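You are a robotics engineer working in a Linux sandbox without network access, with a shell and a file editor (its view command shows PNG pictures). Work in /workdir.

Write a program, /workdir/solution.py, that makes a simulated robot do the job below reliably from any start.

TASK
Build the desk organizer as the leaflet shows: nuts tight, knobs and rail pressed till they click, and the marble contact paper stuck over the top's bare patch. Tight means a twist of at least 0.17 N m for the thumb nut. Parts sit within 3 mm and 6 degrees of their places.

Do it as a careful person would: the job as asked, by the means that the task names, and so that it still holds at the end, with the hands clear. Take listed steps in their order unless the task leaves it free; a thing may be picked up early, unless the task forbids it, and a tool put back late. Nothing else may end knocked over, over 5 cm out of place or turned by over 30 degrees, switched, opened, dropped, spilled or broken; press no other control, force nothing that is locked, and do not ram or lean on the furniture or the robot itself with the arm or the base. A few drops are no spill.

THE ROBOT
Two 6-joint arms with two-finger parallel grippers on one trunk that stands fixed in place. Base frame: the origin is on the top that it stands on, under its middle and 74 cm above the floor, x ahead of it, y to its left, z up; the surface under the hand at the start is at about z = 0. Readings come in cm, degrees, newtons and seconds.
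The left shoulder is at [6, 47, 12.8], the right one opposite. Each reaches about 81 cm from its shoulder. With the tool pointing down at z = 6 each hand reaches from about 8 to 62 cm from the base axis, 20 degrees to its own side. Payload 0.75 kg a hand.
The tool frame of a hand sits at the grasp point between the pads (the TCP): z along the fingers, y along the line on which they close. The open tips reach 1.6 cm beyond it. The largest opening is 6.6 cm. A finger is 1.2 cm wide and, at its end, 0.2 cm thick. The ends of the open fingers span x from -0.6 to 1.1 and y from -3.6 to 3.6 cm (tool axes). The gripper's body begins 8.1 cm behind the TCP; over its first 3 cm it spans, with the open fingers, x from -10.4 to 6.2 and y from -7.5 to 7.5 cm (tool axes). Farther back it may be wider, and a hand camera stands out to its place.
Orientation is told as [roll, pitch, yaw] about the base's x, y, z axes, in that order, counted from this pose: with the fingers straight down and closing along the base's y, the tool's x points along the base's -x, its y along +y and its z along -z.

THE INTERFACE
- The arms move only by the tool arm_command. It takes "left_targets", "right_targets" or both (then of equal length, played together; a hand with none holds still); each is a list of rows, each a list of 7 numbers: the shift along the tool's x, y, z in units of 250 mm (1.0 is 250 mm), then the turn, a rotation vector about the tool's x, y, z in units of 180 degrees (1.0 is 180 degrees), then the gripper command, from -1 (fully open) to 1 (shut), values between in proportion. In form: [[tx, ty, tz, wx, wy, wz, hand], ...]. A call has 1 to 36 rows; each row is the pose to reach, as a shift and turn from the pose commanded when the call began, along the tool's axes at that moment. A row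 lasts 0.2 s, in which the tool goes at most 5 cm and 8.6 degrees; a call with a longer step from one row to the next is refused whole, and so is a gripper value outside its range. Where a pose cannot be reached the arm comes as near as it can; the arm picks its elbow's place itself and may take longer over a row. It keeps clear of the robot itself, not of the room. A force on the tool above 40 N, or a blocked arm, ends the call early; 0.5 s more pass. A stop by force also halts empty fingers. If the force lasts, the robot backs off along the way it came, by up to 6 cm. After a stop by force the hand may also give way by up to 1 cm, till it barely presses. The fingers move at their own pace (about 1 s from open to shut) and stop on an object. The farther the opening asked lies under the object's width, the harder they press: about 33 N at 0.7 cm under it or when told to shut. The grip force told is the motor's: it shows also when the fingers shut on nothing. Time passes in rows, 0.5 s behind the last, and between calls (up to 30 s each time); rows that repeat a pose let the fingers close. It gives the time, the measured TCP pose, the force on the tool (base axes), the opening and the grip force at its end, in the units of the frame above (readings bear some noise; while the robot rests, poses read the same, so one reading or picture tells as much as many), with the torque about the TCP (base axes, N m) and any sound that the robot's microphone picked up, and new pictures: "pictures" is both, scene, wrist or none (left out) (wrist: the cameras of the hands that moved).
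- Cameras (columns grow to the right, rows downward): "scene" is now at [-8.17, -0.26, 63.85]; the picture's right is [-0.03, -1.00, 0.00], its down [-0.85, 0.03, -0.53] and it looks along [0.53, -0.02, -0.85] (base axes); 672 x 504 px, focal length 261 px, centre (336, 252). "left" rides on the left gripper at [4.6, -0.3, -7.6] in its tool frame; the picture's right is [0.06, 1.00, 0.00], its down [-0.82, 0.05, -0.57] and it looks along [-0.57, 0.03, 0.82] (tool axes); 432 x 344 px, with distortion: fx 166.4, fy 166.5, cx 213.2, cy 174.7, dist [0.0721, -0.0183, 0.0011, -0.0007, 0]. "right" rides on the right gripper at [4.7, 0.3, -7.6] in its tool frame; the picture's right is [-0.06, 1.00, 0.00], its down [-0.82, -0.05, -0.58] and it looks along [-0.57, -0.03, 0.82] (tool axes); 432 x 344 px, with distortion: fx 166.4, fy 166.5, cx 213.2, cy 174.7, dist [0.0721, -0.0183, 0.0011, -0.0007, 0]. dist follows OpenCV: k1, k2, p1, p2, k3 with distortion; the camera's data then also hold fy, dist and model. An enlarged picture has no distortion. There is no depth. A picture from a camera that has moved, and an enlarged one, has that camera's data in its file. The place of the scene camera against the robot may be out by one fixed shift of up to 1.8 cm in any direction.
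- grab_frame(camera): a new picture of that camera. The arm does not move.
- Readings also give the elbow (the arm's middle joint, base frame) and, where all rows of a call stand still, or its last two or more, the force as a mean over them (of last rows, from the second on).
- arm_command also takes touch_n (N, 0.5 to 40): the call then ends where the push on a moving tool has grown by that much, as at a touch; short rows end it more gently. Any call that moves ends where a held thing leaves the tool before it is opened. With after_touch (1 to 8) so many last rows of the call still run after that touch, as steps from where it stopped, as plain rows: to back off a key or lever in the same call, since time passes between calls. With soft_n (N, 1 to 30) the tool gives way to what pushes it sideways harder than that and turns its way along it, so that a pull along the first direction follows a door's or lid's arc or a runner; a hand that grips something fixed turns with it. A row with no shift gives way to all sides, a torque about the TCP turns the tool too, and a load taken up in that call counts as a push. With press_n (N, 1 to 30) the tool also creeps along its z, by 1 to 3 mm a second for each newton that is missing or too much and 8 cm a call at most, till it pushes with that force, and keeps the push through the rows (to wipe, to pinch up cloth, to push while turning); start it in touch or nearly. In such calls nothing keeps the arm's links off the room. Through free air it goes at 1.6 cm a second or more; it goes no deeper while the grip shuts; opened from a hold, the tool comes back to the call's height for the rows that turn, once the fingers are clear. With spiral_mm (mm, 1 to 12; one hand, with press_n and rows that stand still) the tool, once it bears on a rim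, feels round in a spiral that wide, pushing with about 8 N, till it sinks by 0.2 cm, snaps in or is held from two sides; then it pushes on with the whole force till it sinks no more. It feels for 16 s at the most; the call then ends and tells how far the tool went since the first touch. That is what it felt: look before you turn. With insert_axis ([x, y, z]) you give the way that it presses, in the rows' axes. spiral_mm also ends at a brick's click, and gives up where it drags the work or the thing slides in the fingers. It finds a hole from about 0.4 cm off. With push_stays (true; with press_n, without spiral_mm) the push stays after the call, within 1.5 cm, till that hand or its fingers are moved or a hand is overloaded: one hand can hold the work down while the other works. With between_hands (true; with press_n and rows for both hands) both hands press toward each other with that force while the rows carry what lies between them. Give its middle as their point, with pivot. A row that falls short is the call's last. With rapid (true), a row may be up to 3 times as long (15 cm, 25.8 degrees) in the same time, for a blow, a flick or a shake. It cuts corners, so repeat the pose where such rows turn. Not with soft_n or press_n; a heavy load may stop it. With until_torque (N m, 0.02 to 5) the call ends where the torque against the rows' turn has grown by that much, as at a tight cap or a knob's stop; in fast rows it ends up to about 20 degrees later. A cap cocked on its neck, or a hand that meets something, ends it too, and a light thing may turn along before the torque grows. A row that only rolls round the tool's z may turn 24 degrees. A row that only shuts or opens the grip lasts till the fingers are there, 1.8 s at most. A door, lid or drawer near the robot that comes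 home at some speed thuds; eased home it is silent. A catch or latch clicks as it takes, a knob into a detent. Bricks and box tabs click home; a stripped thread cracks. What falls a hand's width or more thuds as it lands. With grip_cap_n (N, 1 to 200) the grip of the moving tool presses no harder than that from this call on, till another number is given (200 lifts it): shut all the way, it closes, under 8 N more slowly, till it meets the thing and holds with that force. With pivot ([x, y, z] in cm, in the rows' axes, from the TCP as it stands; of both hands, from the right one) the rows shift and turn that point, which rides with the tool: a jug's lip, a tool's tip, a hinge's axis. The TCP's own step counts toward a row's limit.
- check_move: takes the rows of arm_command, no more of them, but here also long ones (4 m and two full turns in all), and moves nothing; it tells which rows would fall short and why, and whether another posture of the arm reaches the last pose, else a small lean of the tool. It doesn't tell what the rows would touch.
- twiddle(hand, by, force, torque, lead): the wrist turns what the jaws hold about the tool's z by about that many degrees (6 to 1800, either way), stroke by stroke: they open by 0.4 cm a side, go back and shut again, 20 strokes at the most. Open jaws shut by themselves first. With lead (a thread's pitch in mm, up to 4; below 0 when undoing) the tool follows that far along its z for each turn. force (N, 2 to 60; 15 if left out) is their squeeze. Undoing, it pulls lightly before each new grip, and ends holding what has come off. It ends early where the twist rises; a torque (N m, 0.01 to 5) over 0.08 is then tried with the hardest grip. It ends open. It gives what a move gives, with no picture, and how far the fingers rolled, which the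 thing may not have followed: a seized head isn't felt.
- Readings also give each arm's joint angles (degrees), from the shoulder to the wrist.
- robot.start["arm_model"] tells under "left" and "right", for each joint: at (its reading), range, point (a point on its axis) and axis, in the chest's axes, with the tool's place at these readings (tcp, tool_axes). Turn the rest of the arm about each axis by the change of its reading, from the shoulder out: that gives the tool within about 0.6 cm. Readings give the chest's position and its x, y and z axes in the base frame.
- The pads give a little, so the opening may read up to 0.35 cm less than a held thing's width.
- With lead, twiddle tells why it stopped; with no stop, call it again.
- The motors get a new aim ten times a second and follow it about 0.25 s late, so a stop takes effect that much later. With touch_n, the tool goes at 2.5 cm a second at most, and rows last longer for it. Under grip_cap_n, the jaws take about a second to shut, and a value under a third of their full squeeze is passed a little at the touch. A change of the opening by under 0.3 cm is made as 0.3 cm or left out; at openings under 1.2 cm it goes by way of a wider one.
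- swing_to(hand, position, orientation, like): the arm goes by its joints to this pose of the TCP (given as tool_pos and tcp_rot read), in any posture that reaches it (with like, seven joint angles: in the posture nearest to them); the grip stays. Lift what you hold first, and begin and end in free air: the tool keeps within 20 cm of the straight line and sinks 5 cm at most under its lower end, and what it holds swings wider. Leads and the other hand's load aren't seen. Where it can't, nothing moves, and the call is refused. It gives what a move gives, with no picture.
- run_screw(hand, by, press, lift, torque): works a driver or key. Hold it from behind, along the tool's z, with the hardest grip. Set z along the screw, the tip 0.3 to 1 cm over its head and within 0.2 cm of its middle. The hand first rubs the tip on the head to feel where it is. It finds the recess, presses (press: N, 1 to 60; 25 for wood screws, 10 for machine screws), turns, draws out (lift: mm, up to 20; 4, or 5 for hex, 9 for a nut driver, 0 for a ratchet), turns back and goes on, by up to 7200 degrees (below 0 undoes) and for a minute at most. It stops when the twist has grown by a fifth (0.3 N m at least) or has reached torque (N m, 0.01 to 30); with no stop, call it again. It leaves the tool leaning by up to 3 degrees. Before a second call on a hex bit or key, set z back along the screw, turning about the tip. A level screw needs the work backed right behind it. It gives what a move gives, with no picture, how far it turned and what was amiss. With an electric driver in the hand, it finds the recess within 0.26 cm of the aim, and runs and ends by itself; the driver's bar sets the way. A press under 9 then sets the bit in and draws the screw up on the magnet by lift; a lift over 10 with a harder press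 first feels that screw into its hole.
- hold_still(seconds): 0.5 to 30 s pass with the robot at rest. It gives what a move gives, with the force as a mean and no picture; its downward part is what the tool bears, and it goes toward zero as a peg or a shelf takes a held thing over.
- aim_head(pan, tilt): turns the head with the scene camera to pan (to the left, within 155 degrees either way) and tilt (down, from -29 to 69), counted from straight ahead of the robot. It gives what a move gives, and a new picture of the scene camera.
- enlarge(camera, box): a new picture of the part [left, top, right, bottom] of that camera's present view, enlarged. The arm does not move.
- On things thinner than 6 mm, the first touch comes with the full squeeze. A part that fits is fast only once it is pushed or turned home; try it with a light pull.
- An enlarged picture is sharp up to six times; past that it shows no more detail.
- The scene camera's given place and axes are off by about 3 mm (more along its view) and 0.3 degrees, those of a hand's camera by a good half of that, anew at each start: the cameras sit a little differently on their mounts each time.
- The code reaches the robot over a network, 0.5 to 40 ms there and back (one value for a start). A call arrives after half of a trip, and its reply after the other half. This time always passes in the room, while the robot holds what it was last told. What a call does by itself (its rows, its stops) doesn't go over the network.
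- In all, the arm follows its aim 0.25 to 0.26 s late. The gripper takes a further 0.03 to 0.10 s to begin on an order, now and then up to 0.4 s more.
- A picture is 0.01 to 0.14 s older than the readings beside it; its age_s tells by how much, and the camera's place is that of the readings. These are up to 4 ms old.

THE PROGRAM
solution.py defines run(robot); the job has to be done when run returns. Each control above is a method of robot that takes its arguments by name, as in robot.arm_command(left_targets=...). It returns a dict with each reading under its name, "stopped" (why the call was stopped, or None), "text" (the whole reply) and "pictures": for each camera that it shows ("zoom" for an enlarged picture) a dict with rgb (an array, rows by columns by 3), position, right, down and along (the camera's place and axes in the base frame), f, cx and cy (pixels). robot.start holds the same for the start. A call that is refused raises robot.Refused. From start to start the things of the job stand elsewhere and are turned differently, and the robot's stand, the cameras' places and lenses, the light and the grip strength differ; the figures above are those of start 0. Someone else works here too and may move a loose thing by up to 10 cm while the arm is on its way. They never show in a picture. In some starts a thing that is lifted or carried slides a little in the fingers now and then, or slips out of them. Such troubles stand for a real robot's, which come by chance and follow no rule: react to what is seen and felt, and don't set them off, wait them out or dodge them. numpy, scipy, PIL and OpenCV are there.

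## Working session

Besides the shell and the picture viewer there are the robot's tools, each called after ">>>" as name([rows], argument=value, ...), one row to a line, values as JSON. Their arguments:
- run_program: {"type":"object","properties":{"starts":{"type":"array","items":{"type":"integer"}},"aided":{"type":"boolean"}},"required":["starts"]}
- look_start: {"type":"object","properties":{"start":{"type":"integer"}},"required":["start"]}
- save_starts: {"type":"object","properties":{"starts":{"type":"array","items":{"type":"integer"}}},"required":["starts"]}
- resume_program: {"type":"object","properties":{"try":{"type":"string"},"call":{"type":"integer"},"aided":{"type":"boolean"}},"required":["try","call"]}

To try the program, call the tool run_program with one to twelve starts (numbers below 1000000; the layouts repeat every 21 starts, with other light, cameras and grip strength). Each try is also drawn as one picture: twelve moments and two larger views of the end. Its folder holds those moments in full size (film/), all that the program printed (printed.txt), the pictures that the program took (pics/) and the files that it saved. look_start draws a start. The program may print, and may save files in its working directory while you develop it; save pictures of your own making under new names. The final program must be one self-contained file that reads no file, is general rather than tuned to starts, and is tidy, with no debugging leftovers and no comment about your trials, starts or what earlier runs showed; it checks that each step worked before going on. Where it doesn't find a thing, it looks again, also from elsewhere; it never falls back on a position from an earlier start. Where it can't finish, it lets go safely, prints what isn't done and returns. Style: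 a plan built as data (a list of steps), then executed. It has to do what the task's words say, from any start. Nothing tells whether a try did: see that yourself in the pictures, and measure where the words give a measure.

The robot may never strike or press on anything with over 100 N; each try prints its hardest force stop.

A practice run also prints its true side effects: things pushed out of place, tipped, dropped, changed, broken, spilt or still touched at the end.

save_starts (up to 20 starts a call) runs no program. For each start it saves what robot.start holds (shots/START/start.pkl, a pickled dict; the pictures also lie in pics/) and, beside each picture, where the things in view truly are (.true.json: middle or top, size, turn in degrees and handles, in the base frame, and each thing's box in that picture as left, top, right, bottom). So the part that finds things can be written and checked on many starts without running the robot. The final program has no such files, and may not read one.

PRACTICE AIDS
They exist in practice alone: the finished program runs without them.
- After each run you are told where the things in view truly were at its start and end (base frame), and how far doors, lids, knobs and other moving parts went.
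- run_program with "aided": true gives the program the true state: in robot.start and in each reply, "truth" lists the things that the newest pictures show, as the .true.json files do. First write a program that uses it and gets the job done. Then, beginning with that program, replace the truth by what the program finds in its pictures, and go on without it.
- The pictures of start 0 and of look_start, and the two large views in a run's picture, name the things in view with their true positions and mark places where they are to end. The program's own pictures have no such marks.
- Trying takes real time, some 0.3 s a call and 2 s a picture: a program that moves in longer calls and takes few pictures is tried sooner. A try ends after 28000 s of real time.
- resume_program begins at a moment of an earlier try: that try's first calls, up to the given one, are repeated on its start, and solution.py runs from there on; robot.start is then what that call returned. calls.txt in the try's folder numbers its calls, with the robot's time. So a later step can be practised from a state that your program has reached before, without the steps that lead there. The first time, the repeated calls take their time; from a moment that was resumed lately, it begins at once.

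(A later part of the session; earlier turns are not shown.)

```bash
cd /workdir; cat src/e_shop.py
```

```text
from d_arm import *


# ----------------------------------------------------------------------------
# The desk as the program knows it: cameras, calibration, parts, and free ways between them.
# ----------------------------------------------------------------------------

FOUND = 0.62
FIXED = "fixtures"
SPOTS = np.array(list(itertools.product(np.arange(8, 48, 1.5), np.arange(-42, 36, 1.5), [0.0])))
DESK_TOP = (shift(z=-50.35), [200, 200, 50])
# The arms keep off the sill, the wall and the things on the next table. These boxes count from the bag.
SURROUNDINGS = [(shift(45, 0, 65), [20, 200, 50]), (shift(50, 0, 0), [20, 200, 15]), (shift(5, -142, 0), [28, 20, 8])]


def distances(points, places, halves, radii=0.0):
    """For each box, how far the nearest of the points is outside it."""
    places, halves = np.asarray(places), np.asarray(halves)
    over = np.abs(places[:, :3, :3].transpose(0, 2, 1) @ (points.T - places[:, :3, 3:])) - halves[..., None]
    return (norm(np.maximum(over, 0), axis=1) + np.minimum(over.max(axis=1), 0) - radii).min(axis=1)


def on_desk(x):
    return np.array([x[0], x[1], 0, 0, 0, x[2]])


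def nudged(T, six):
    """A pose shifted and turned about its own origin, in the desk's axes."""
    return pose(T[:3, 3] + six[:3], rotation(six[3:]) @ T[:3, :3])


class Desk:
    SCENE_SPREAD = np.array([1.1, 1.1, 1.1, 0.3, 0.3, 0.3])

    def __init__(self, robot):
        self.robot = robot
        self.left, self.right = self.arms = Arm(robot, "left"), Arm(robot, "right")
        self.left.partner, self.right.partner = self.right, self.left
        self.parts, self.lost, self.last_stop = [], set(), None
        self.fixtures = [(pose(arm.kin.shoulder * [1, 1, 0]), half) for arm in self.arms
                         for half in ([10.3, 10.3, 1], [8.1, 8.1, 10], [7.1, 7.1, 17.5])]
        self.fixtures += [(np.eye(4), [6, 6, 4.5]), (np.eye(4), [3.8, 3.8, 11]), beam(8 * EZ - EX, 64 * EZ - 14 * EX, 3.3)]
        self.base = Part("base", np.eye(4))
        self.scene = robot.start["pictures"]["scene"]
        self.scene_errors = np.zeros(6)
        self.lenses = {arm.name: robot.start["pictures"][arm.name] for arm in self.arms}
        self.greys = {"scene": [], "left": [], "right": []}

    def of_kind(self, *kinds):
        return [part for part in self.parts if part.kind in kinds]

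    def loose(self, *kinds):
        return [part for part in self.of_kind(*kinds) if part.seat is None]

    def seated(self, kind, seat):
        """The part of this kind that has been brought to a seat, or None."""
        return next((part for part in self.of_kind(kind) if part.seat is not None and gap(part.seat, seat)[0] < 7), None)

    def lose(self, part):
        """Notes that a part is gone, and may have fallen over."""
        if part is not self.base:
            self.parts.remove(part)
            self.lost.add(part.kind)

    def set_base(self, place):
        self.base.pose = place
        for part in self.parts:
            if part.seat is not None:
                part.pose = place @ part.seat

    # -- pictures --

    def scene_pose(self, errors=None):
        return nudged(camera_pose(self.scene), self.scene_errors if errors is None else errors)

    def look(self, points, arm=None, border=1.0):
        """An enlarged picture of these points, from a hand's camera or else from the scene camera."""
        name, lens = (arm.name, self.lenses[arm.name]) if arm else ("scene", self.scene)
        camera = arm.tool @ arm.camera_in_hand() if arm else self.scene_pose()
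        size = np.array(lens["rgb"].shape[1::-1], float)
        seen = apply(inv(camera), points)
        depth = np.maximum(seen[:, 2:], 2.0)
        low, high = (np.clip([lens["cx"], lens["cy"]] + lens["f"] * (seen[:, :2] + edge) / depth, 0, size)
                     for edge in (-border, border))
        low, high = low.min(axis=0), high.max(axis=0)
        half = size / 2 * max(((high - low) / size).max(), 1 / 7)
        middle = np.clip((low + high) / 2, half, size - half)
        box = np.concatenate([middle - half, middle + half]).round().astype(int).tolist()
        view = View(self.robot.enlarge(camera=name, box=box)["pictures"]["zoom"], camera)
        self.mask_arms(view, arm)
        self.balance(view, self.greys[name])
        return view

    def overview(self):
        """All that the scene camera sees, put together from nine enlarged pictures."""
        height, width = self.scene["rgb"].shape[:2]
        tiles = [[self.robot.enlarge(camera="scene", box=[u, v, u + width // 3, v + height // 3])["pictures"]["zoom"]
                  for u in range(0, width, width // 3)] for v in range(0, height, height // 3)]
        rgb = np.vstack([np.hstack([tile["rgb"] for tile in row]) for row in tiles])
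        view = View(tiles[0][0] | {"rgb": rgb}, self.scene_pose())
        self.mask_arms(view, None)
        self.balance(view, self.greys["scene"])
        for seam in range(-3, 3):
            view.masked[height + seam::height] = view.masked[:, width + seam::width] = 1
        return view

    def balance(self, view, greys):
        """Takes the colour of the bare desk, in the first pictures of a camera, for white."""
        if len(greys) < 7:
            spots = SPOTS[~behind_boxes(SPOTS, view.pose[:3, 3], self.blocks(margin=1))]
            pixels = view.project(spots)[view.holds(view.project(spots), 3)]
            if len(pixels) > 40:
                grey = np.median(sample(view.rgb, pixels), axis=0) + 1
                greys.append(grey / grey[1])
        view.white = np.float32(np.median(greys or [np.ones(3)], axis=0))

    def mask_arms(self, view, owner):
        view.masked = np.zeros(view.rgb.shape[:2], np.uint8)
        for arm in self.arms:
            pieces = [apply(arm.tool, finger_points(arm.width, side, levels))
                      for side in (-1, 1) for levels in (FINGER[:4, 0], FINGER[3:5 if arm is owner else None, 0])]
            if arm is not owner:
                boxes = arm.boxes()
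                pieces += [apply(place, CORNERS * half) for place, half in boxes[:4] + boxes[6:]]
            for piece in pieces:
                seen = apply(inv(view.pose), piece)
                if seen[:, 2].min() > 1:
                    cv2.fillConvexPoly(view.masked, cv2.convexHull(view.pixels(seen).astype(np.int32)), 1)
        view.masked = cv2.dilate(view.masked, np.ones((7, 7), np.uint8))

    def blocks(self, *but, margin=0.1):
        return [box for part in self.parts if part not in but for box in part.shape.blocks(part.pose, margin)]

    def freedom(self, part, doubt, first, rides):
        """A part's pose as a function of the fitted numbers, their spread, and the spans over which to try them."""
        own, holder, before, base = slice(first, first + 6), self.holder(part), part.pose, self.base.pose
        swing = min(np.degrees(1.3 * doubt / np.ptp(part.shape.rows[:, 0], axis=0).max()), 25)
        if holder:
            pad, swing = holder.tool @ pose(PAD), max(swing, 7 * doubt)
            rest = inv(pad) @ before
            # Seen end-on, the tilt of a knob cannot be told.
            swing = 0.4 if part.kind == "knob" and rest[0, 2] > 0.3 else swing
            return (lambda x: pad @ twist(x[own]) @ rest, [doubt / 2, 0.05, doubt / 2, 0.7, swing, 0.7],
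                    {first: doubt, first + 2: doubt, first + 4: swing})
        loose = [doubt / 2, *[min(5 * doubt, 3)] * 2] if part.seat is not None else [0.05, 1, 1] if part.kind in PANELS else [0.02] * 3
        turns = {} if looks_round(part.kind, before) else {first + 5: swing}
        return (lambda x: nudged(base, rides * x[:6]) @ inv(base) @ nudged(before, x[own]),
                [doubt, doubt, *loose, swing if turns else 0.01], {first: doubt, first + 1: doubt} | turns)

    def measure(self, views, doubts, least=FOUND):
        """Corrects the poses of parts (part: by how many cm it may be out). Tells whether all of them were found."""
        RECORD(self, views, doubts)
        roofs = [top for top in self.of_kind("top") if top.seat is not None and self.base in doubts and top not in doubts]
        doubts = dict.fromkeys([self.base] * (self.base in doubts) + roofs, 0.06) | doubts
        places, spans, groups, spread = {}, {}, {}, []
        for k, (part, doubt) in enumerate(doubts.items()):
            rides = part.seat is not None and self.base in doubts
            places[part], own_spread, spans[part] = self.freedom(part, doubt, 6 * k, rides)
            spread += own_spread
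            groups[part] = [Sighting(view, part.shape, places[part], lambda x, n=n, view=view: view.pose @ twist(x[n:n + 6]),
                                     self.blocks(part), COLOURS.get(part.kind),
                                     [*range(6 * rides), *range(6 * k, 6 * k + 6), *range(n, n + 6)])
                            for n, view in zip(itertools.count(6 * len(doubts), 6), views)]
        for view in views:
            spread += [0.01] * 3 + [0.03] * 3 if view is views[0] else [0.07] * 3 + [0.15] * 3
        sightings, x = sum(groups.values(), []), np.zeros(len(spread))
        for roof in roofs:
            groups[roof] = groups[self.base] = groups[roof] + groups[self.base]
        for part, doubt in doubts.items():
            if doubt > 0.3:
                x = scan(groups[part], x, spans[part], doubt)
        x, _ = fit(sightings, spread, (0.4, 0.2, 0.1), x)
        SHOW(sightings, x)
        for part, group in groups.items():
            part.count, part.support = sum(sighting.count for sighting in group), support(group)
        found = [part for part in doubts if part.support > least]
        for k, part in enumerate(doubts):
            note('  measure', part.kind, support(groups[part]), [s.count for s in groups[part]], x[6 * k:6 * k + 6])
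        for part in found:
            self.put(part, places[part](x))
        return len(found) == len(doubts)

    def holder(self, part):
        return next((arm for arm in self.arms if arm.held is part), None)

    def put(self, part, place):
        """Notes that a part is at this pose."""
        part.pose = place = twist(twist_of(place))
        if self.holder(part):
            part.grasp = inv(self.holder(part).tool) @ place
        elif part is self.base:
            self.set_base(place)
        elif part.seat is not None:
            part.seat = inv(self.base.pose) @ place

    # -- calibration --

    def camera_for(self, numbers, arm, q):
        if arm is None:
            return self.scene_pose(numbers[34:40])
        errors = numbers[:17] if arm is self.left else numbers[17:34]
        return arm.camera_in_hand(errors) if q is None else arm.tool_at(q, errors) @ arm.camera_in_hand(errors)

    def adjust(self, records, base):
        """Fits the errors of both arms and all cameras to what the cameras saw of the base and the fingers."""
        spread = np.concatenate([Arm.SPREAD, Arm.SPREAD, self.SCENE_SPREAD, [3, 3, 3]])
        numbers = np.concatenate([self.left.errors, self.right.errors, self.scene_errors,
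                                  (self.base.pose - base)[:2, 3], [wrap(yaw_of(self.base.pose) - yaw_of(base))]])

        def miss(record, numbers):
            arm, q, seen, weight = record
            place = np.eye(4) if arm and q is None else nudged(base, on_desk(numbers[40:]))
            return weight @ twist_of(inv(place @ seen) @ self.camera_for(numbers, arm, q))

        for round_ in range(3):
            information, pull = np.diag(spread ** -2.0), -numbers / spread ** 2
            for record in records:
                now, jacobian = miss(record, numbers), np.zeros((6, len(numbers)))
                own = {self.left: range(17), self.right: range(17, 34), None: range(34, 40)}[record[0]]
                for k in [*own, 40, 41, 42]:
                    jacobian[:, k] = (miss(record, numbers + 1e-2 * np.eye(len(numbers))[k]) - now) / 1e-2
                trust = 1 / (1 + now @ now / 12) if round_ or record is not records[-1] else 1
                information += trust * jacobian.T @ jacobian
                pull -= trust * jacobian.T @ now
            numbers = numbers + np.linalg.solve(information, pull)
        self.left.errors, self.right.errors, self.scene_errors = numbers[:17], numbers[17:34], numbers[34:40]
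        for arm in self.arms:
            arm.tool = arm.tool_at(arm.q)
        self.set_base(nudged(base, on_desk(numbers[40:])))
        return [float(norm(miss(record, numbers))) for record in records]

    def locate_camera(self, view, shape, place, spread, reach, blocks=()):
        """The camera's pose against a shape that it sees, a weight for errors in it, and the fit's support."""
        sighting = Sighting(view, shape, lambda x: place, lambda x: view.pose @ twist(x), list(blocks))
        swivel = np.degrees(reach / norm((place - view.pose)[:3, 3]))
        sighting.colour = green if shape is self.base.shape else None
        x = scan([sighting], np.zeros(6), {3: swivel, 4: swivel, 5: swivel}, reach)
        sighting.colour = None
        x, information = fit([sighting], spread, np.geomspace(reach / 2, 0.05, 6), x)
        floor = np.diag(np.square([0.02, 0.02, 0.02, 0.06, 0.06, 0.1]))
        weight = np.linalg.cholesky(np.linalg.inv(np.linalg.inv(information + 1e-3 * np.eye(6)) + floor)).T
        return inv(place) @ view.pose @ twist(x), weight, sighting.support

    def viewpoints(self, arm):
        """Postures from which the hand's camera sees the base, as unlike each other as can be."""
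        found = []
        for heading, tilt, spin, distance in itertools.product(range(0, 360, 45), (12, 32, 50), (0, 90, 180, 270), (13, 20)):
            T = turn(EZ, heading) @ turn(EY, tilt) @ turn(EZ, spin) @ TOOL_DOWN
            T = pose(apply(self.base.pose, [0, 0, DECK]), T) @ shift(-1, 0, -distance)
            found += [q for q in arm.postures(T, 12) if 25 < q[4] and abs(q[3]) < 60 and abs(q[5]) < 110
                      and T[2, 3] > 11 and self.room(arm, [q]) > 3.5]
        scale = np.array([2, 1.5, 1, 1.5, 1.2, 0.5])
        chosen = [min(found, key=lambda q: norm((q - arm.q) * scale))]
        while len(chosen) < 6:
            chosen.append(max(found, key=lambda q: min(norm((q - c) * scale) for c in chosen)))
        tour = chosen[:1]
        for _ in range(5):
            tour.append(min((c for c in chosen if not any(c is t for t in tour)), key=lambda c: np.abs(c - tour[-1]).max()))
        return tour

    def calibrate(self, arms):
        """Finds the errors of the scene camera and of these arms, and corrects the parts that were seen with the old ones."""
        base, shape = self.base.pose, self.base.shape
        before = self.scene_pose()
        view = self.look(self.base.corners())
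        records = [(None, None, *self.locate_camera(view, shape, base, [3] * 6, 2.0, self.blocks(self.base))[:2])]
        misses = self.adjust(records, base)
        for arm in arms:
            for q in self.viewpoints(arm):
                self.travel(arm, q, rest=2)
                known = sum(record[0] is arm for record in records)
                if known == 0:
                    view = self.look(apply(arm.tool, FINGERS.rows[:, 0]), arm, 0.3)
                    view.pose, view.masked = arm.camera_in_hand(), None
                    records.append((arm, None, *self.locate_camera(view, FINGERS, np.eye(4), Arm.SPREAD[11:], 0.4)[:2]))
                view = self.look(self.base.corners(), arm, 1.5)
                seen, weight, support = self.locate_camera(view, shape, self.base.pose, [1.5] * 3 + [5] * 3,
                                                           3.5 if known < 4 else 1.5, self.blocks(self.base))
                if support > 0.7:
                    records.append((arm, arm.q, seen, weight))
                    misses = self.adjust(records, base)
                    note('cal', arm.name, round(support, 2), np.round(misses, 1))
            self.travel(arm, Arm.REST)
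        for part in self.parts:
            if part is not self.base:
                eye, ray = self.scene_pose()[:3, 3], (self.scene_pose() @ inv(before))[:3, :3] @ (part.pose - before)[:3, 3]
                part.pose = pose(eye + ray * (part.pose[2, 3] - eye[2]) / ray[2], part.pose)
        note('errors', self.left.errors, self.right.errors, self.scene_errors)
        if any(sum(record[0] is arm and miss < 6 for record, miss in zip(records, misses)) < 5 for arm in arms):
            raise Trouble("the hand cameras do not agree on where the base is")

    def watch(self, arm, points, side, rises=(25, 40, 55), beside=()):
        """Brings a hand's camera to where it sees these points, if it can be from along the line side.
        It leaves room for the postures beside, which the other arm is going to take."""
        middle = points.mean(axis=0)
        distance = np.clip(2 * norm(points - middle, axis=1).max(), 23, 28)
        taken = [box for q in (None, *beside) for box in arm.partner.boxes(q)]
        blocks, options = taken + self.blocks(arm.partner.held, margin=-0.1), []
        for heading, rise in itertools.product(range(0, 360, 20), rises):
            outward = (turn(EZ, heading) @ turn(EY, -rise))[:3, 0]
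            cost = 4 * behind_boxes(points, middle + distance * outward, blocks).mean() - 3 * abs(outward @ side)
            for flip, far in itertools.product((1, -1), (1.0, 1.3)):
                camera = frame(middle + far * distance * outward, -outward, flip * np.cross(outward, EZ))
                T = camera @ turn(EY, 12) @ pose(-arm.mount[:3, 3])
                options += [(cost + far + abs(q[3]) / 90 + (q[4] < 15), q) for q in arm.postures(T, 8)]
        for _, q in sorted(options, key=lambda option: option[0])[:90]:
            if distances(arm.body(q, hand_points(OPEN)[0])[0], *zip(*taken)).min() > 3.5 and self.room(arm, [q], OPEN) > 3:
                self.travel(arm, q, OPEN, rest=1)
                return True
        return False

    # -- free ways --

    def clearances(self, arm, path, opening=None, load=None, but=(), partner=True):
        """How near the hand, its load and the forearm come to each part along a path of joint angles.
        The desk's top and the other arm are given under None, the fixtures under FIXED."""
        local, radii = hand_points(arm.width if opening is None else opening)
        if load is not None:
            local, radii = np.concatenate([local, load]), np.append(radii, np.zeros(len(load)))
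        radii = np.append(radii, [3.8] * 12)
        spans = [4] * 12 + [12, 8 if load is None else 4 + norm(load, axis=1).max()]
        rows = [(None, *box) for box in [DESK_TOP] + arm.partner.boxes() * partner] + [(FIXED, *box) for box in self.fixtures]
        rows += [(part, *box) for part in self.parts if part is not arm.held and part not in but
                 and (part.kind != "paper" or part.seat is None)
                 for box in part.shape.blocks(part.pose, 0.0)]
        owners, places, halves = (np.array(column, kind) for column, kind in zip(zip(*rows), (object, float, float)))
        least = np.full(len(rows), 5.0)
        for q in path:
            points, spine = arm.body(q, local)
            near = distances(spine, places, halves, spans) < least
            least[near] = np.minimum(least[near], distances(points, places[near], halves[near], radii))
        return {owners[k]: least[k] for k in np.argsort(-least)}

    def room(self, arm, path, opening=None, load=None):
        return min(self.clearances(arm, path, opening, load).values())

    def free_way(self, arm, start, end, opening):
        """Postures from start to end, raised at the shoulder over whatever is in between, and the room at each; or None."""
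        load = arm.held.bulk(arm.held.grasp) if arm.held else None
        count = int(max(np.abs(end - start).max() / 6, gap(arm.tool_at(start), arm.tool_at(end))[0] / 2.5)) + 2
        straight = np.linspace(start, end, count)
        ends = [min(self.room(arm, [q], opening, load), 3.0) - 0.3 for q in (start, end)]
        places = np.array([arm.tool_at(q)[:3, 3] for q in straight])
        wanted = np.minimum(2.7, np.minimum(ends[0] + 0.2 * norm(places - places[0], axis=1),
                                            ends[1] + 0.2 * norm(places - places[-1], axis=1)))
        steps, shoulder = np.abs(np.arange(count) - np.arange(count)[:, None]), np.eye(6)[1]
        raises, rooms, tried = np.zeros(count), np.zeros(count), np.full(count, -1.0)
        while (raises != tried).any():
            for k in np.flatnonzero(raises != tried):
                rooms[k], tried[k] = self.room(arm, [straight[k] - raises[k] * shoulder], opening, load), raises[k]
            raises = (raises + 3 * (rooms < wanted) - 2.5 * np.maximum(steps - 1, 0)).max(axis=1)
            if raises.max() > 45:
                return None
        return [*zip(straight - raises[:, None] * shoulder, np.minimum(rooms, np.append(ends[0], rooms[:-1]))), (end, ends[1])]

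    def travel(self, arm, q, opening=None, rest=0):
        """Takes the arm to a posture by its joints, if need be by way of postures in which it is drawn up."""
        arm.exit = None
        if not arm.aim_known:
            with contextlib.suppress(self.robot.Refused):
                arm.swing(arm.q)
        if opening is not None:
            arm.opening = opening
        drawn_up = [np.where([1, 0, 0, 0, 0, 1], end, Arm.REST) for end in (arm.goal, q)]
        for detour in ([], drawn_up[:1], drawn_up[1:], drawn_up):
            ways = [self.free_way(arm, *ends, max(arm.width, arm.opening)) for ends in itertools.pairwise([arm.goal, *detour, q])]
            if all(ways):
                path, rooms = zip(*sum(ways, []))
                arm.play(path, np.interp(rooms, [1.5, 4.5], [8, 24]), rest)
                if np.abs(arm.q - q).max() > 6:
                    note('posture missed', arm.q, q)
                    arm.swing(q)
                return
        raise Trouble(f"the {arm.name} arm finds no free way")

    def retire(self, arm):
        if np.abs(arm.q - Arm.REST).max() > 5:
            self.travel(arm, Arm.REST)

    def clear_view(self):
        """Takes both arms to rest, the higher hand first."""
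        for arm in sorted(self.arms, key=lambda arm: -arm.tool[2, 3]):
            with contextlib.suppress(Trouble):
                self.retire(arm)
        for arm in self.arms:
            self.retire(arm)

    def nearest_arms(self, points):
        return sorted(self.arms, key=lambda arm: norm(points.mean(axis=0) - arm.kin.shoulder))


def SHOW(*_):
    pass


RECORD = SHOW


def note(*words):
    print(*(np.round(w, 2) if isinstance(w, (np.ndarray, float)) else w for w in words))
```

```bash
cd /workdir; cat src/e_survey.py src/d_arm.py
```

```text
from e_shop import *


# ----------------------------------------------------------------------------
# Finding things on the desk.
# ----------------------------------------------------------------------------

# What there is, and how many of it, in the order in which it is looked for.
THINGS = {"leaflet": 1, "rack": 1, "upright": 3, "back": 1, "top": 1, "bag": 1, "block": 1, "drawer": 2,
          "stand": 1, "paper": 1, "short cup": 1, "tall cup": 1, "rail": 1, "nut": 2, "knob": 2}
FURNITURE = ("rack", "stand", "block", "leaflet", "bag")
HUES = COLOURS | {"base": green, "top": green, "short cup": blue, "rack": lambda log: np.maximum(green(log), brown(log))}


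def edge_maps(view):
    """For each of eight directions, how surely an edge runs that way at each pixel."""
    grey = view.log.mean(axis=2, keepdims=True)
    picture = cv2.GaussianBlur(0.58 * grey + 1.73 * (view.log - grey), (0, 0), 0.8)
    du, dv = (cv2.Sobel(picture, -1, *order, scale=1 / 8) for order in ((1, 0), (0, 1)))
    uu, uv, vv = (du * du).sum(2), (du * dv).sum(2), (dv * dv).sum(2)
    strength, twice = 255 * ramp(np.sqrt(uu + vv), 0.012, 0.05), np.arctan2(-2 * uv, vv - uu)
    return [np.uint8(strength * ramp(np.cos(twice - np.float32(k * np.pi / 4)), 0.6, 0.9)) for k in range(8)]


def unexplained(desk, view):
    """The pixels that lie neither on an arm nor on an edge of something known."""
    known = view.masked.copy()
    for part in desk.parts:
        sighting = Sighting(view, part.shape, lambda x: part.pose, blocks=desk.blocks(part))
        sighting.search(None, 0.0)
        for pixel in sighting.origins.round().astype(int).tolist():
            cv2.circle(known, pixel, 3, 1, -1)
    return known == 0


def guesses(desk, view, maps, kind, stance):
    """Where the outline of a thing in this stance runs along edges: a score, the spot in the line of sight, and the thing."""
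    shape, eye = SHAPES[kind], view.pose[:3, 3]
    step, middle = 2 * shape.spacing, apply(stance, shape.boxes[0][0][:3, 3])
    spots = np.array(np.meshgrid(np.arange(-3, 72, step), np.arange(-64, 72, step), middle[2])).reshape(3, -1).T
    spots = spots[view.holds(view.project(spots))]
    reach = int(0.5 * step * view.f / np.median(apply(inv(view.pose), spots)[:, 2]) + 0.5)
    colour = HUES.get(kind, plain)
    spots = spots[cv2.dilate(colour(view.log), np.ones((25, 25)))[tuple(view.project(spots).astype(int).T[::-1])] > 0.8]
    hue = cv2.dilate(shows(colour, view.log), np.ones((5, 5))) * unexplained(desk, view)
    disc = cv2.getStructuringElement(cv2.MORPH_ELLIPSE, (2 * reach + 1,) * 2)
    maps = np.array([cv2.blur(cv2.dilate(np.uint8(edges * hue), disc), disc.shape) for edges in maps])
    maps -= np.minimum(maps, np.roll(maps, 4, axis=0) // 2)
    maps[:, [0, -1]] = maps[:, :, [0, -1]] = 100
    spots = spots[~behind_boxes(spots, eye, desk.blocks(margin=0.4) + desk.fixtures)]
    radius = norm((apply(stance, BULK[kind]) - middle)[:, :2], axis=1).max()
    turns = spins(1 if looks_round(kind, stance) else 2 * int(np.pi * radius / step))
    cells, found = (spots / (12 if turns[1:] else 3)).round() @ [1000, 1, 0], []
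    for cell, spin in itertools.product(np.unique(cells), turns):
        near = spots[cells == cell]
        centre = near.mean(axis=0)
        T = pose(centre) @ spin @ pose(-middle) @ stance
        points, tangents, _ = shape.outline(apply(inv(T), eye))
        if len(points) and (kind != "leaflet" or T[0, 1] > 0.8):
            some = np.linspace(0, len(points) - 1, 60).astype(int)
            points, ahead = apply(T, points[some]), apply(T, (points + 0.01 * tangents)[some])
            ways = np.round(np.arctan2(*(view.project(ahead) - view.project(points)).T[::-1]) * 8 / np.pi).astype(int) % 8
            u, v = np.clip(view.project(points + (near - centre)[:, None]) + 0.5, 0, view.size - 1).astype(int).transpose(2, 0, 1)
            scores = maps[ways, v, u].mean(axis=1) / 255
            part = Part(kind, pose(near[scores.argmax()] - centre) @ T)
            found.append((scores.max(), view.on_level(view.project(part.bulk(part.pose).mean(axis=0)), 2), part))
    return sorted(found, key=lambda option: -option[0])


def missing(desk, kind):
    return THINGS[kind] - len(desk.of_kind(kind))


def stances(desk, kind):
    """How a thing may be found on the bare desk."""
    if kind in (*PANELS, "paper"):
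        return []
    return [*STANCES.get(kind, spins(1)), *FALLEN.get(kind, []) * (kind in desk.lost)]


def likeliest(desk, rivals, eyes, doubt):
    """Takes a closer look at a spot. Of the things that may be there, gives the one that is seen best, or none."""
    views = [desk.look(rivals[0].corners(), eye, 2.5) for eye in eyes]
    rivals = [part for part in rivals if desk.measure(views, {part: doubt}, 0.5 if part.kind in FURNITURE else FOUND)
              and part.count > len(part.shape.rows) / 8
              and all(gap(part.pose, other.pose)[0] > 1.5 for other in desk.loose(*SMALL, *PANELS))]
    return sorted(rivals, key=lambda part: part.count * part.shape.spacing * (part.support - 0.6))[-1:]


def search(desk, view, maps, eyes, kind):
    """The things of a kind that a view shows and that are not known yet, the surest first."""
    alike = ("nut", "knob") if kind in ("nut", "knob") else [kind]
    options = sorted((option for other in alike for stance in stances(desk, other)
                      for option in guesses(desk, view, maps, other, stance)), key=lambda option: -option[0])
    found = []
    for _ in range(6):
        if not options or options[0][0] < 0.25 or sum(part.support > 0.85 for part in found) >= missing(desk, kind):
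            break
        rivals, (best, spot, _) = [], options[0]
        for score, middle, part in options:
            if score > 0.7 * best and norm(middle - spot) < 2.2 and all(
                    other.kind != part.kind or gap(other.pose, part.pose)[1] > 35 for other in rivals):
                rivals.append(part)
        found += [part for part in likeliest(desk, rivals[:8], eyes, 2.5 * SHAPES[kind].spacing + 0.2)
                  if part.kind == kind and all(gap(part.pose, other.pose)[0] > 2 for other in found)]
        note('  tried', kind, float(best), spot, [(p.kind, round(p.support, 2)) for p in rivals[:6]])
        options = [option for option in options if norm(option[1] - spot) >= 2.2]
    return sorted(found, key=lambda part: -part.support)


def hunt(desk, view, eyes, kinds):
    """Looks for what is missing of these kinds: where it is kept, then all over a view."""
    maps = edge_maps(view)
    for kind in kinds:
        for place in [holder.pose @ home for keeper, kept, home in HOMES if kept == kind for holder in desk.of_kind(keeper)]:
            if missing(desk, kind):
                desk.parts += likeliest(desk, [Part(kind, place)], eyes, 0.3 if kind in SMALL else 0.8)
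        if missing(desk, kind):
            desk.parts += search(desk, view, maps, eyes, kind)[:missing(desk, kind)]


def find_base(desk, view):
    """Finds the base anew, with all that is on it."""
    rest, before = copy.copy(desk), desk.base.pose
    rest.parts = desk.loose(*THINGS)
    for _, _, guess in guesses(rest, view, edge_maps(view), "base", np.eye(4))[:5]:
        desk.set_base(guess.pose)
        if desk.measure([desk.look(desk.base.corners(), border=2.5)], {desk.base: 1.5}):
            return
    desk.set_base(before)
    raise Trouble("the base is not in sight")


def find(desk, kind):
    """Looks for missing parts of a kind with the scene camera, and then with the hands behind what is in its way."""
    desk.clear_view()
    hunt(desk, desk.overview(), [None], [kind])
    spots = np.array(list(itertools.product(range(-2, 67, 2), range(-60, 50, 2), [1.0])))
    screens = [desk.blocks(*desk.loose(*THINGS), margin=1)]
    screens += [part.shape.blocks(part.pose, 1) for part in desk.loose("stand", "drawer", "tall cup", "top", "rack", "block")]
    for screen in screens:
        hidden = spots[behind_boxes(spots, desk.scene_pose()[:3, 3], screen)]
        for arm in desk.nearest_arms(hidden) if len(hidden) else ():
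            if missing(desk, kind) and not arm.held and desk.watch(arm, hidden, EZ, (50, 65, 85)):
                hunt(desk, desk.look(hidden, arm, 3), [arm], [kind])
                desk.retire(arm)
                break


def check_base(desk):
    if not desk.measure([desk.look(desk.base.corners(), border=2.5)], {desk.base: 1.0}, 0.72) and not desk.holder(desk.base):
        find_base(desk, desk.overview())


def check_desk(desk):
    """Makes sure that the base and the loose parts are where they were, and looks for those that are not."""
    check_base(desk)
    quarters, gone = {}, set()
    for part in desk.loose(*SMALL):
        if not desk.holder(part):
            quarters.setdefault((part.pose[0, 3] > 32, part.pose[1, 3] > -12), []).append(part)
    for parts in quarters.values():
        view = desk.look(np.concatenate([part.corners() for part in parts]), border=2.5)
        for part in parts:
            seen = copy.copy(part)
            desk.parts.remove(part)
            if desk.measure([view], {seen: 0.8}, 0.5) or seen.count < 40:
                desk.parts.append(part)
            else:
                gone.add(part.kind)
    if gone:
        note('gone', gone)
        desk.lost |= gone
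        hunt(desk, desk.overview(), [None], [kind for kind in THINGS if kind in gone])
from c_parts import *


# ----------------------------------------------------------------------------
# One arm: its calibration, its bulk, and moves that make up for sag and friction.
# ----------------------------------------------------------------------------

OPEN = 6.6
PAD = np.array([0.3, 0.0, 0.8])
TIP = np.array([0.35, 0.0, 1.6])
CORNERS = np.array(list(itertools.product((-1, 1), repeat=3)), float)
# A finger in sections: z, x from, x to, and its inner and outer face counted from the pad.
FINGER = np.array([[1.6, -0.2, 0.85, 0.0, 0.25], [0.6, -0.6, 1.1, 0.0, 0.6], [-1.5, -1.3, 1.5, 0.2, 1.5],
                   [-4.5, -2.6, 2.5, 0.4, 2.6], [-6.5, -3.4, 2.9, 0.4, 2.9], [-8.1, -2.6, 2.4, 0.4, 2.9]])
# The rest of the hand, as boxes from corner to corner: slide, camera, camera mount and wrist.
HAND_BOXES = np.array([[[-2.8, -7.5, -11.3], [3.0, 7.5, -8.1]], [[3.0, -1.4, -9.8], [6.2, 1.4, -7.2]],
                       [[-10.9, -2.6, -14.5], [-2.8, 2.6, -9.6]], [[-3.0, -2.8, -23.0], [2.8, 2.8, -11.3]]])


class Trouble(Exception):
    """A step did not go as meant."""


class OutOfReach(Trouble):
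    """An arm cannot go on in its posture."""


def finger_points(opening, side, levels=FINGER[:, 0]):
    low, high, inner, outer = (np.interp(-levels, -FINGER[:, 0], FINGER[:, k]) for k in range(1, 5))
    return np.concatenate([np.column_stack([x, side * (opening / 2 + y), levels])
                           for x in (low, (low + high) / 2, high) for y in (inner, outer)])


HAND_POINTS = np.concatenate([grid_points(low, high, 1.9) for low, high in HAND_BOXES])


@functools.lru_cache(maxsize=None)
def hand_points(opening):
    """Points all over the hand, and the room that each of them needs."""
    levels = np.array([1.6, 1.1, 0.6, 0.0, -0.7, -1.5, -2.4, -3.4, -4.5, -5.5, -6.5])
    fingers = np.concatenate([finger_points(opening, side, levels) for side in (-1, 1)])
    return np.concatenate([fingers, HAND_POINTS]), np.append(0.025 * (1.6 - fingers[:, 2]), [0.8] * len(HAND_POINTS))


def beam(a, b, half_width):
    """The box around a link from a to b."""
    return frame((a + b) / 2, b - a, cross(EZ, b - a) + 1e-6), np.array([half_width, half_width, norm(b - a) / 2])


def tolerance(axis, across, along, angle):
    """Weights for errors in a pose: one for so many cm across or along an axis, or for so many degrees."""
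    weights = np.diag([1 / across] * 3 + [1 / angle] * 3)
    weights[:3, :3] += np.outer(axis, axis) * (1 / along - 1 / across)
    return weights


class Arm:
    # Unknowns of the calibration: joint offsets, shift and tilt of the arm's foot, pose of its camera.
    SPREAD = np.array([1.2, 0.6, 0.5, 3.5, 2.5, 2.5, 0.25, 0.25, 0.25, 0.1, 0.1, 0.17, 0.17, 0.25, 0.17, 0.17, 0.17])
    # Degrees by which each joint trails its command: through friction, and per newton metre of weight.
    BAND = np.array([0.2, 0.55, 0.3, 0.08, 0.06, 0.27])
    GIVE = np.array([0.35, 0.16, 0.16, 0.7, 0.45, 1.0])
    REST = np.array([-20.0, -25.0, 92.0, 0.0, 110.0, 0.0])

    def __init__(self, robot, name):
        self.robot, self.name = robot, name
        start = robot.start
        self.kin = Kinematics(start["arm_model"][name], np.array(start["chest position"]))
        self.errors = np.zeros(len(self.SPREAD))
        self.held = self.hold = self.exit = self.partner = None
        self.shunned = []
        self.heard = ""
        self.read(start)
        self.mount = inv(self.kin.forward(self.q)) @ camera_pose(start["pictures"][name])
        self.opening = OPEN
        self.forget_aim()

    # -- where it is --

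    def read(self, reply):
        axes = Rotation.from_euler("xyz", reply[self.name + "_tcp_rot"], degrees=True).as_matrix()
        self.q = np.array(reply[self.name + "_joint angles"], float)[Kinematics.JOINTS]
        finer = self.kin.nearest(pose(reply[self.name + "_tool_pos"], axes) @ TOOL_DOWN, self.q)
        if finer is not None and np.abs(finer - self.q).max() < 3:
            self.q = finer
        self.width = reply[self.name + "_grip_width"]
        self.heard += " ".join(line for line in reply["text"].splitlines() if line.startswith("heard"))
        self.tool = self.tool_at(self.q)
        if self.held:
            self.held.pose = self.tool @ self.held.grasp

    def foot(self, errors):
        return twist(np.append(errors[6:11], 0))

    def tool_at(self, q, errors=None):
        errors = self.errors if errors is None else errors
        return self.foot(errors) @ self.kin.forward(q + errors[:6])

    def camera_in_hand(self, errors=None):
        return self.mount @ twist((self.errors if errors is None else errors)[11:])

    def postures(self, T, margin=5.0):
        found = [q - self.errors[:6] for q in self.kin.postures(inv(self.foot(self.errors)) @ T, margin)]
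        return [q for q in found if q[2] > 22 and self.kin.slack(q) > margin / 2]

    def solve(self, T, near, within=100):
        """The joint angles for a pose close to the posture near, or None."""
        found = [q for q in self.postures(T, 1.0) if np.abs(q - near).max() < within]
        return min(found, key=lambda q: norm(q - near), default=None)

    def follow(self, poses, q):
        """Joint angles along straight lines through the poses, or None where they cannot be reached."""
        path, last = [], self.tool_at(q)
        for T in poses:
            distance, angle = gap(last, T)
            count = int(max(distance / 2.5, angle / 8)) + 1
            for k in range(count):
                q = self.solve(blend(last, T, (k + 1) / count), q)
                if q is None:
                    return None
                path.append(q)
            last = T
        return path

    def links(self, q):
        _, points, _ = self.kin.chain(q + self.errors[:6])
        return [beam(points[1], points[2], 4.5), beam(points[2], points[3], 3.6)]

    def body(self, q, local):
        """These points of the hand and twelve along the forearm, in a posture; and a few along the middle of both."""
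        tool, joints, _ = self.kin.chain(q + self.errors[:6])
        tool = self.foot(self.errors) @ tool
        forearm = np.linspace(joints[2], apply(tool, [0, 0, -20]), 12)
        return np.vstack([apply(tool, local), forearm]), np.vstack([forearm, apply(tool, [[0, 0, -11], [0, 0, -3]])])

    def boxes(self, q=None):
        """The boxes that the arm fills now, or in a posture."""
        q, reach = self.q if q is None else q, self.width / 2 + 2.5
        corners = [*HAND_BOXES, [[-2.6, -reach, -8.1], [2.5, reach, -1.5]],
                   [[-1, 1.3 - reach, -1.5], [1.3, reach - 1.3, 1.6]]]
        tool = self.tool_at(q)
        return [(tool @ pose(np.mean(c, axis=0)), np.ptp(c, axis=0) / 2) for c in corners] + self.links(q)

    # -- moving --

    def sag(self, q):
        tool, points, axes = self.kin.chain(q)
        centres = np.array([(points[1] + 2 * points[2]) / 3, 0.4 * points[2] + 0.6 * points[3],
                            points[3] + 9 * tool[:3, 2]])
        weights = np.array([7.8, 7.2, 7.4]) * (np.arange(6)[:, None] <= [1, 2, 4])
        levers = (weights[..., None] * (centres - points[:, None])).sum(axis=1) / 100
        return -self.GIVE * (axes[:, 0] * levers[:, 1] - axes[:, 1] * levers[:, 0])

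    def forget_aim(self):
        """After a call that chose its own way, the last command is taken to be where the arm rests."""
        self.goal, self.side, self.bias = self.q.copy(), np.zeros(6), np.zeros(6)
        self.aim = self.kin.forward(self.q - self.sag(self.q))
        self.aim_known = False

    def send(self, aims, **options):
        """One call with these commanded poses as its rows."""
        grip = float(np.clip(1 - 2 * self.opening / OPEN, -1, 1))
        rows = [(twist_of(inv(self.aim) @ T) / [25, 25, 25, 180, 180, 180]).tolist() + [grip] for T in aims]
        reply = self.robot.arm_command(**{self.name + "_targets": rows}, **options)
        self.aim = aims[-1]
        if "hand out of reach" in reply["text"]:
            reply["stopped"] = reply["stopped"] or "it fell short"
        for arm in (self, self.partner):
            arm.read(reply)
        if reply["stopped"] or "press_n" in options:
            self.forget_aim()
        if "now the measured one" in (reply["stopped"] or ""):
            self.aim = self.kin.forward(self.q)
        return reply

    def play(self, path, speed=22.0, rest=0, exact=False, **options):
        """Runs through a list of joint angles at speed cm/s at most."""
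        aims, place = [], self.kin.forward(self.goal)
        path, lengths = np.array([self.goal, *path]), [0.0]
        for before, q, pace in zip(path, path[1:], np.resize(speed, len(path))):
            last, place = place, self.kin.forward(q)
            distance, angle = gap(last, place)
            lengths.append(lengths[-1] + max(distance / (0.2 * pace), angle / 7.5, np.abs(q - before).max() / 10, 1e-6))
            lengths[-1] = np.ceil(lengths[-1]) if exact else lengths[-1]
        for length in np.linspace(0, lengths[-1], int(np.ceil(lengths[-1])) + 1)[1:]:
            q = np.array([np.interp(length, lengths, column) for column in path.T])
            self.side = np.clip(self.side + (q - self.goal) / 0.03, -1, 1)
            self.bias *= np.exp(-np.abs(q - self.goal).max() / 30)
            self.goal = q
            last, aim = aims[-1] if aims else self.aim, self.kin.forward(q - self.sag(q) + self.BAND * self.side + self.bias)
            distance, angle = gap(last, aim)
            count = int(max(distance / 4.9, angle / 8.5)) + 1
            aims += [blend(last, aim, (k + 1) / count) for k in range(count)]
        aims += aims[-1:] * rest
        for first in range(0, len(aims), 36):
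            reply = self.send(aims[first:first + 36], **options)
            if reply["stopped"] and not options:
                raise (OutOfReach if "short" in reply["stopped"] else Trouble)(f"the {self.name} arm was stopped: {reply['stopped']}")
            if reply["stopped"]:
                break
        return reply

    def swing(self, q):
        aim = self.kin.forward(q - self.sag(q))
        angles = Rotation.from_matrix((aim @ TOOL_DOWN)[:3, :3]).as_euler("xyz", degrees=True)
        self.read(self.robot.swing_to(hand=self.name, position=aim[:3, 3].tolist(), orientation=angles.tolist(),
                                      like=np.insert(q, 2, 0).tolist()))
        self.forget_aim()
        self.goal, self.aim, self.aim_known = q.copy(), aim, True

    def move(self, *poses, speed=10.0, **options):
        """Goes in straight lines through the poses."""
        path = self.follow(poses, self.goal)
        if path is None:
            raise OutOfReach(f"the {self.name} arm does not reach that far")
        return self.play(path, speed, exact=True, **options)

    def levers(self, point):
        """Shift of a point of the tool, and turn of the tool, for a degree at each joint."""
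        jacobian = self.kin.jacobian(self.q + self.errors[:6])
        jacobian[:3] += np.radians(np.cross(jacobian[3:].T, self.tool[:3, :3] @ point)).T
        return jacobian

    def surest_step(self, change, point, weights):
        """The joint step for a small change of pose that leaves the least to the joints' friction."""
        choices, levers, wanted = [], weights @ self.levers(point), weights @ change
        for moved in itertools.product((0, 1), (0, 1), (0, 1), (1,), (1,), (0, 1)):
            effect = levers * moved
            step = np.linalg.solve(effect.T @ effect + 0.3 * np.eye(6), effect.T @ wanted)
            doubt = (0.03 + 0.3 * self.BAND * (step * self.side < 0)) * norm(effect, axis=0)
            choices.append((norm(wanted - effect @ step) ** 2 + doubt @ doubt, step))
        return min(choices, key=lambda choice: choice[0])[1]

    def take_stock(self):
        """Learns from where the joints have come to rest how far they trail their commands."""
        if np.greater(gap(self.tool_at(self.goal), self.tool), (1.5, 5)).any():
            raise Trouble(f"something is in the way of the {self.name} arm")
        self.bias = np.clip(self.bias + self.goal - self.q, -1.5, 1.5)
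        self.goal = self.q.copy()

    def settle(self, T, point, weights, tries=4):
        """Nudges the arm till a point of the tool is where the pose T puts it."""
        for _ in range(tries):
            miss = np.concatenate([apply(T, point) - apply(self.tool, point), rotvec_of(T @ inv(self.tool))])
            self.take_stock()
            if np.abs(weights @ miss).max() < 1:
                return
            self.play([self.q + self.surest_step(miss, point, weights)], rest=1)

    def nudge(self, point, changes, weights):
        """Shifts a point of the tool and turns the tool by a few small amounts, all counted from the present goal."""
        steps = [self.surest_step(np.resize(np.append(change, [0] * 3), 6), point, weights) for change in changes]
        self.play([self.goal + step for step in steps], speed=2, exact=True)

    def back_off(self, distance):
        """Draws the hand back along its fingers, as straight as the arm can."""
        path = self.follow([self.tool @ shift(z=-distance)], self.goal)
        change = np.append(-distance * self.tool[:3, 2], np.zeros(3))
        self.play(path or [self.q + self.surest_step(change, TIP, tolerance(EZ, 0.2, 0.2, 3))], 6)

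    def push(self, point, force, rows=4):
        """Winds up the joints so that a point of the tool pushes with this force; the next move ends it."""
        wind = self.GIVE * (force @ self.levers(point)[:3]) / np.radians(100)
        aim = self.kin.forward(self.q - self.sag(self.q) + self.bias + wind + self.BAND * np.clip(10 * wind, -1, 1))
        self.goal = self.q.copy()
        return self.send([blend(self.aim, aim, (k + 1) / rows) for k in range(rows)])

    @property
    def rolled(self):
        return self.kin.sense * self.q[5]

    def roll(self, angle, step=22.0, **options):
        """Turns the hand about its own axis."""
        count = int(abs(angle) / step) + 1
        self.goal[5] += self.kin.sense * angle
        self.side[5] = np.sign(self.kin.sense * angle)
        return self.send([self.aim @ turn(EZ, angle * (k + 1) / count) for k in range(count)], **options)

    def grip(self, opening, **options):
        self.opening = opening
        self.send([self.aim] * 2, **options)
        return self.width
```

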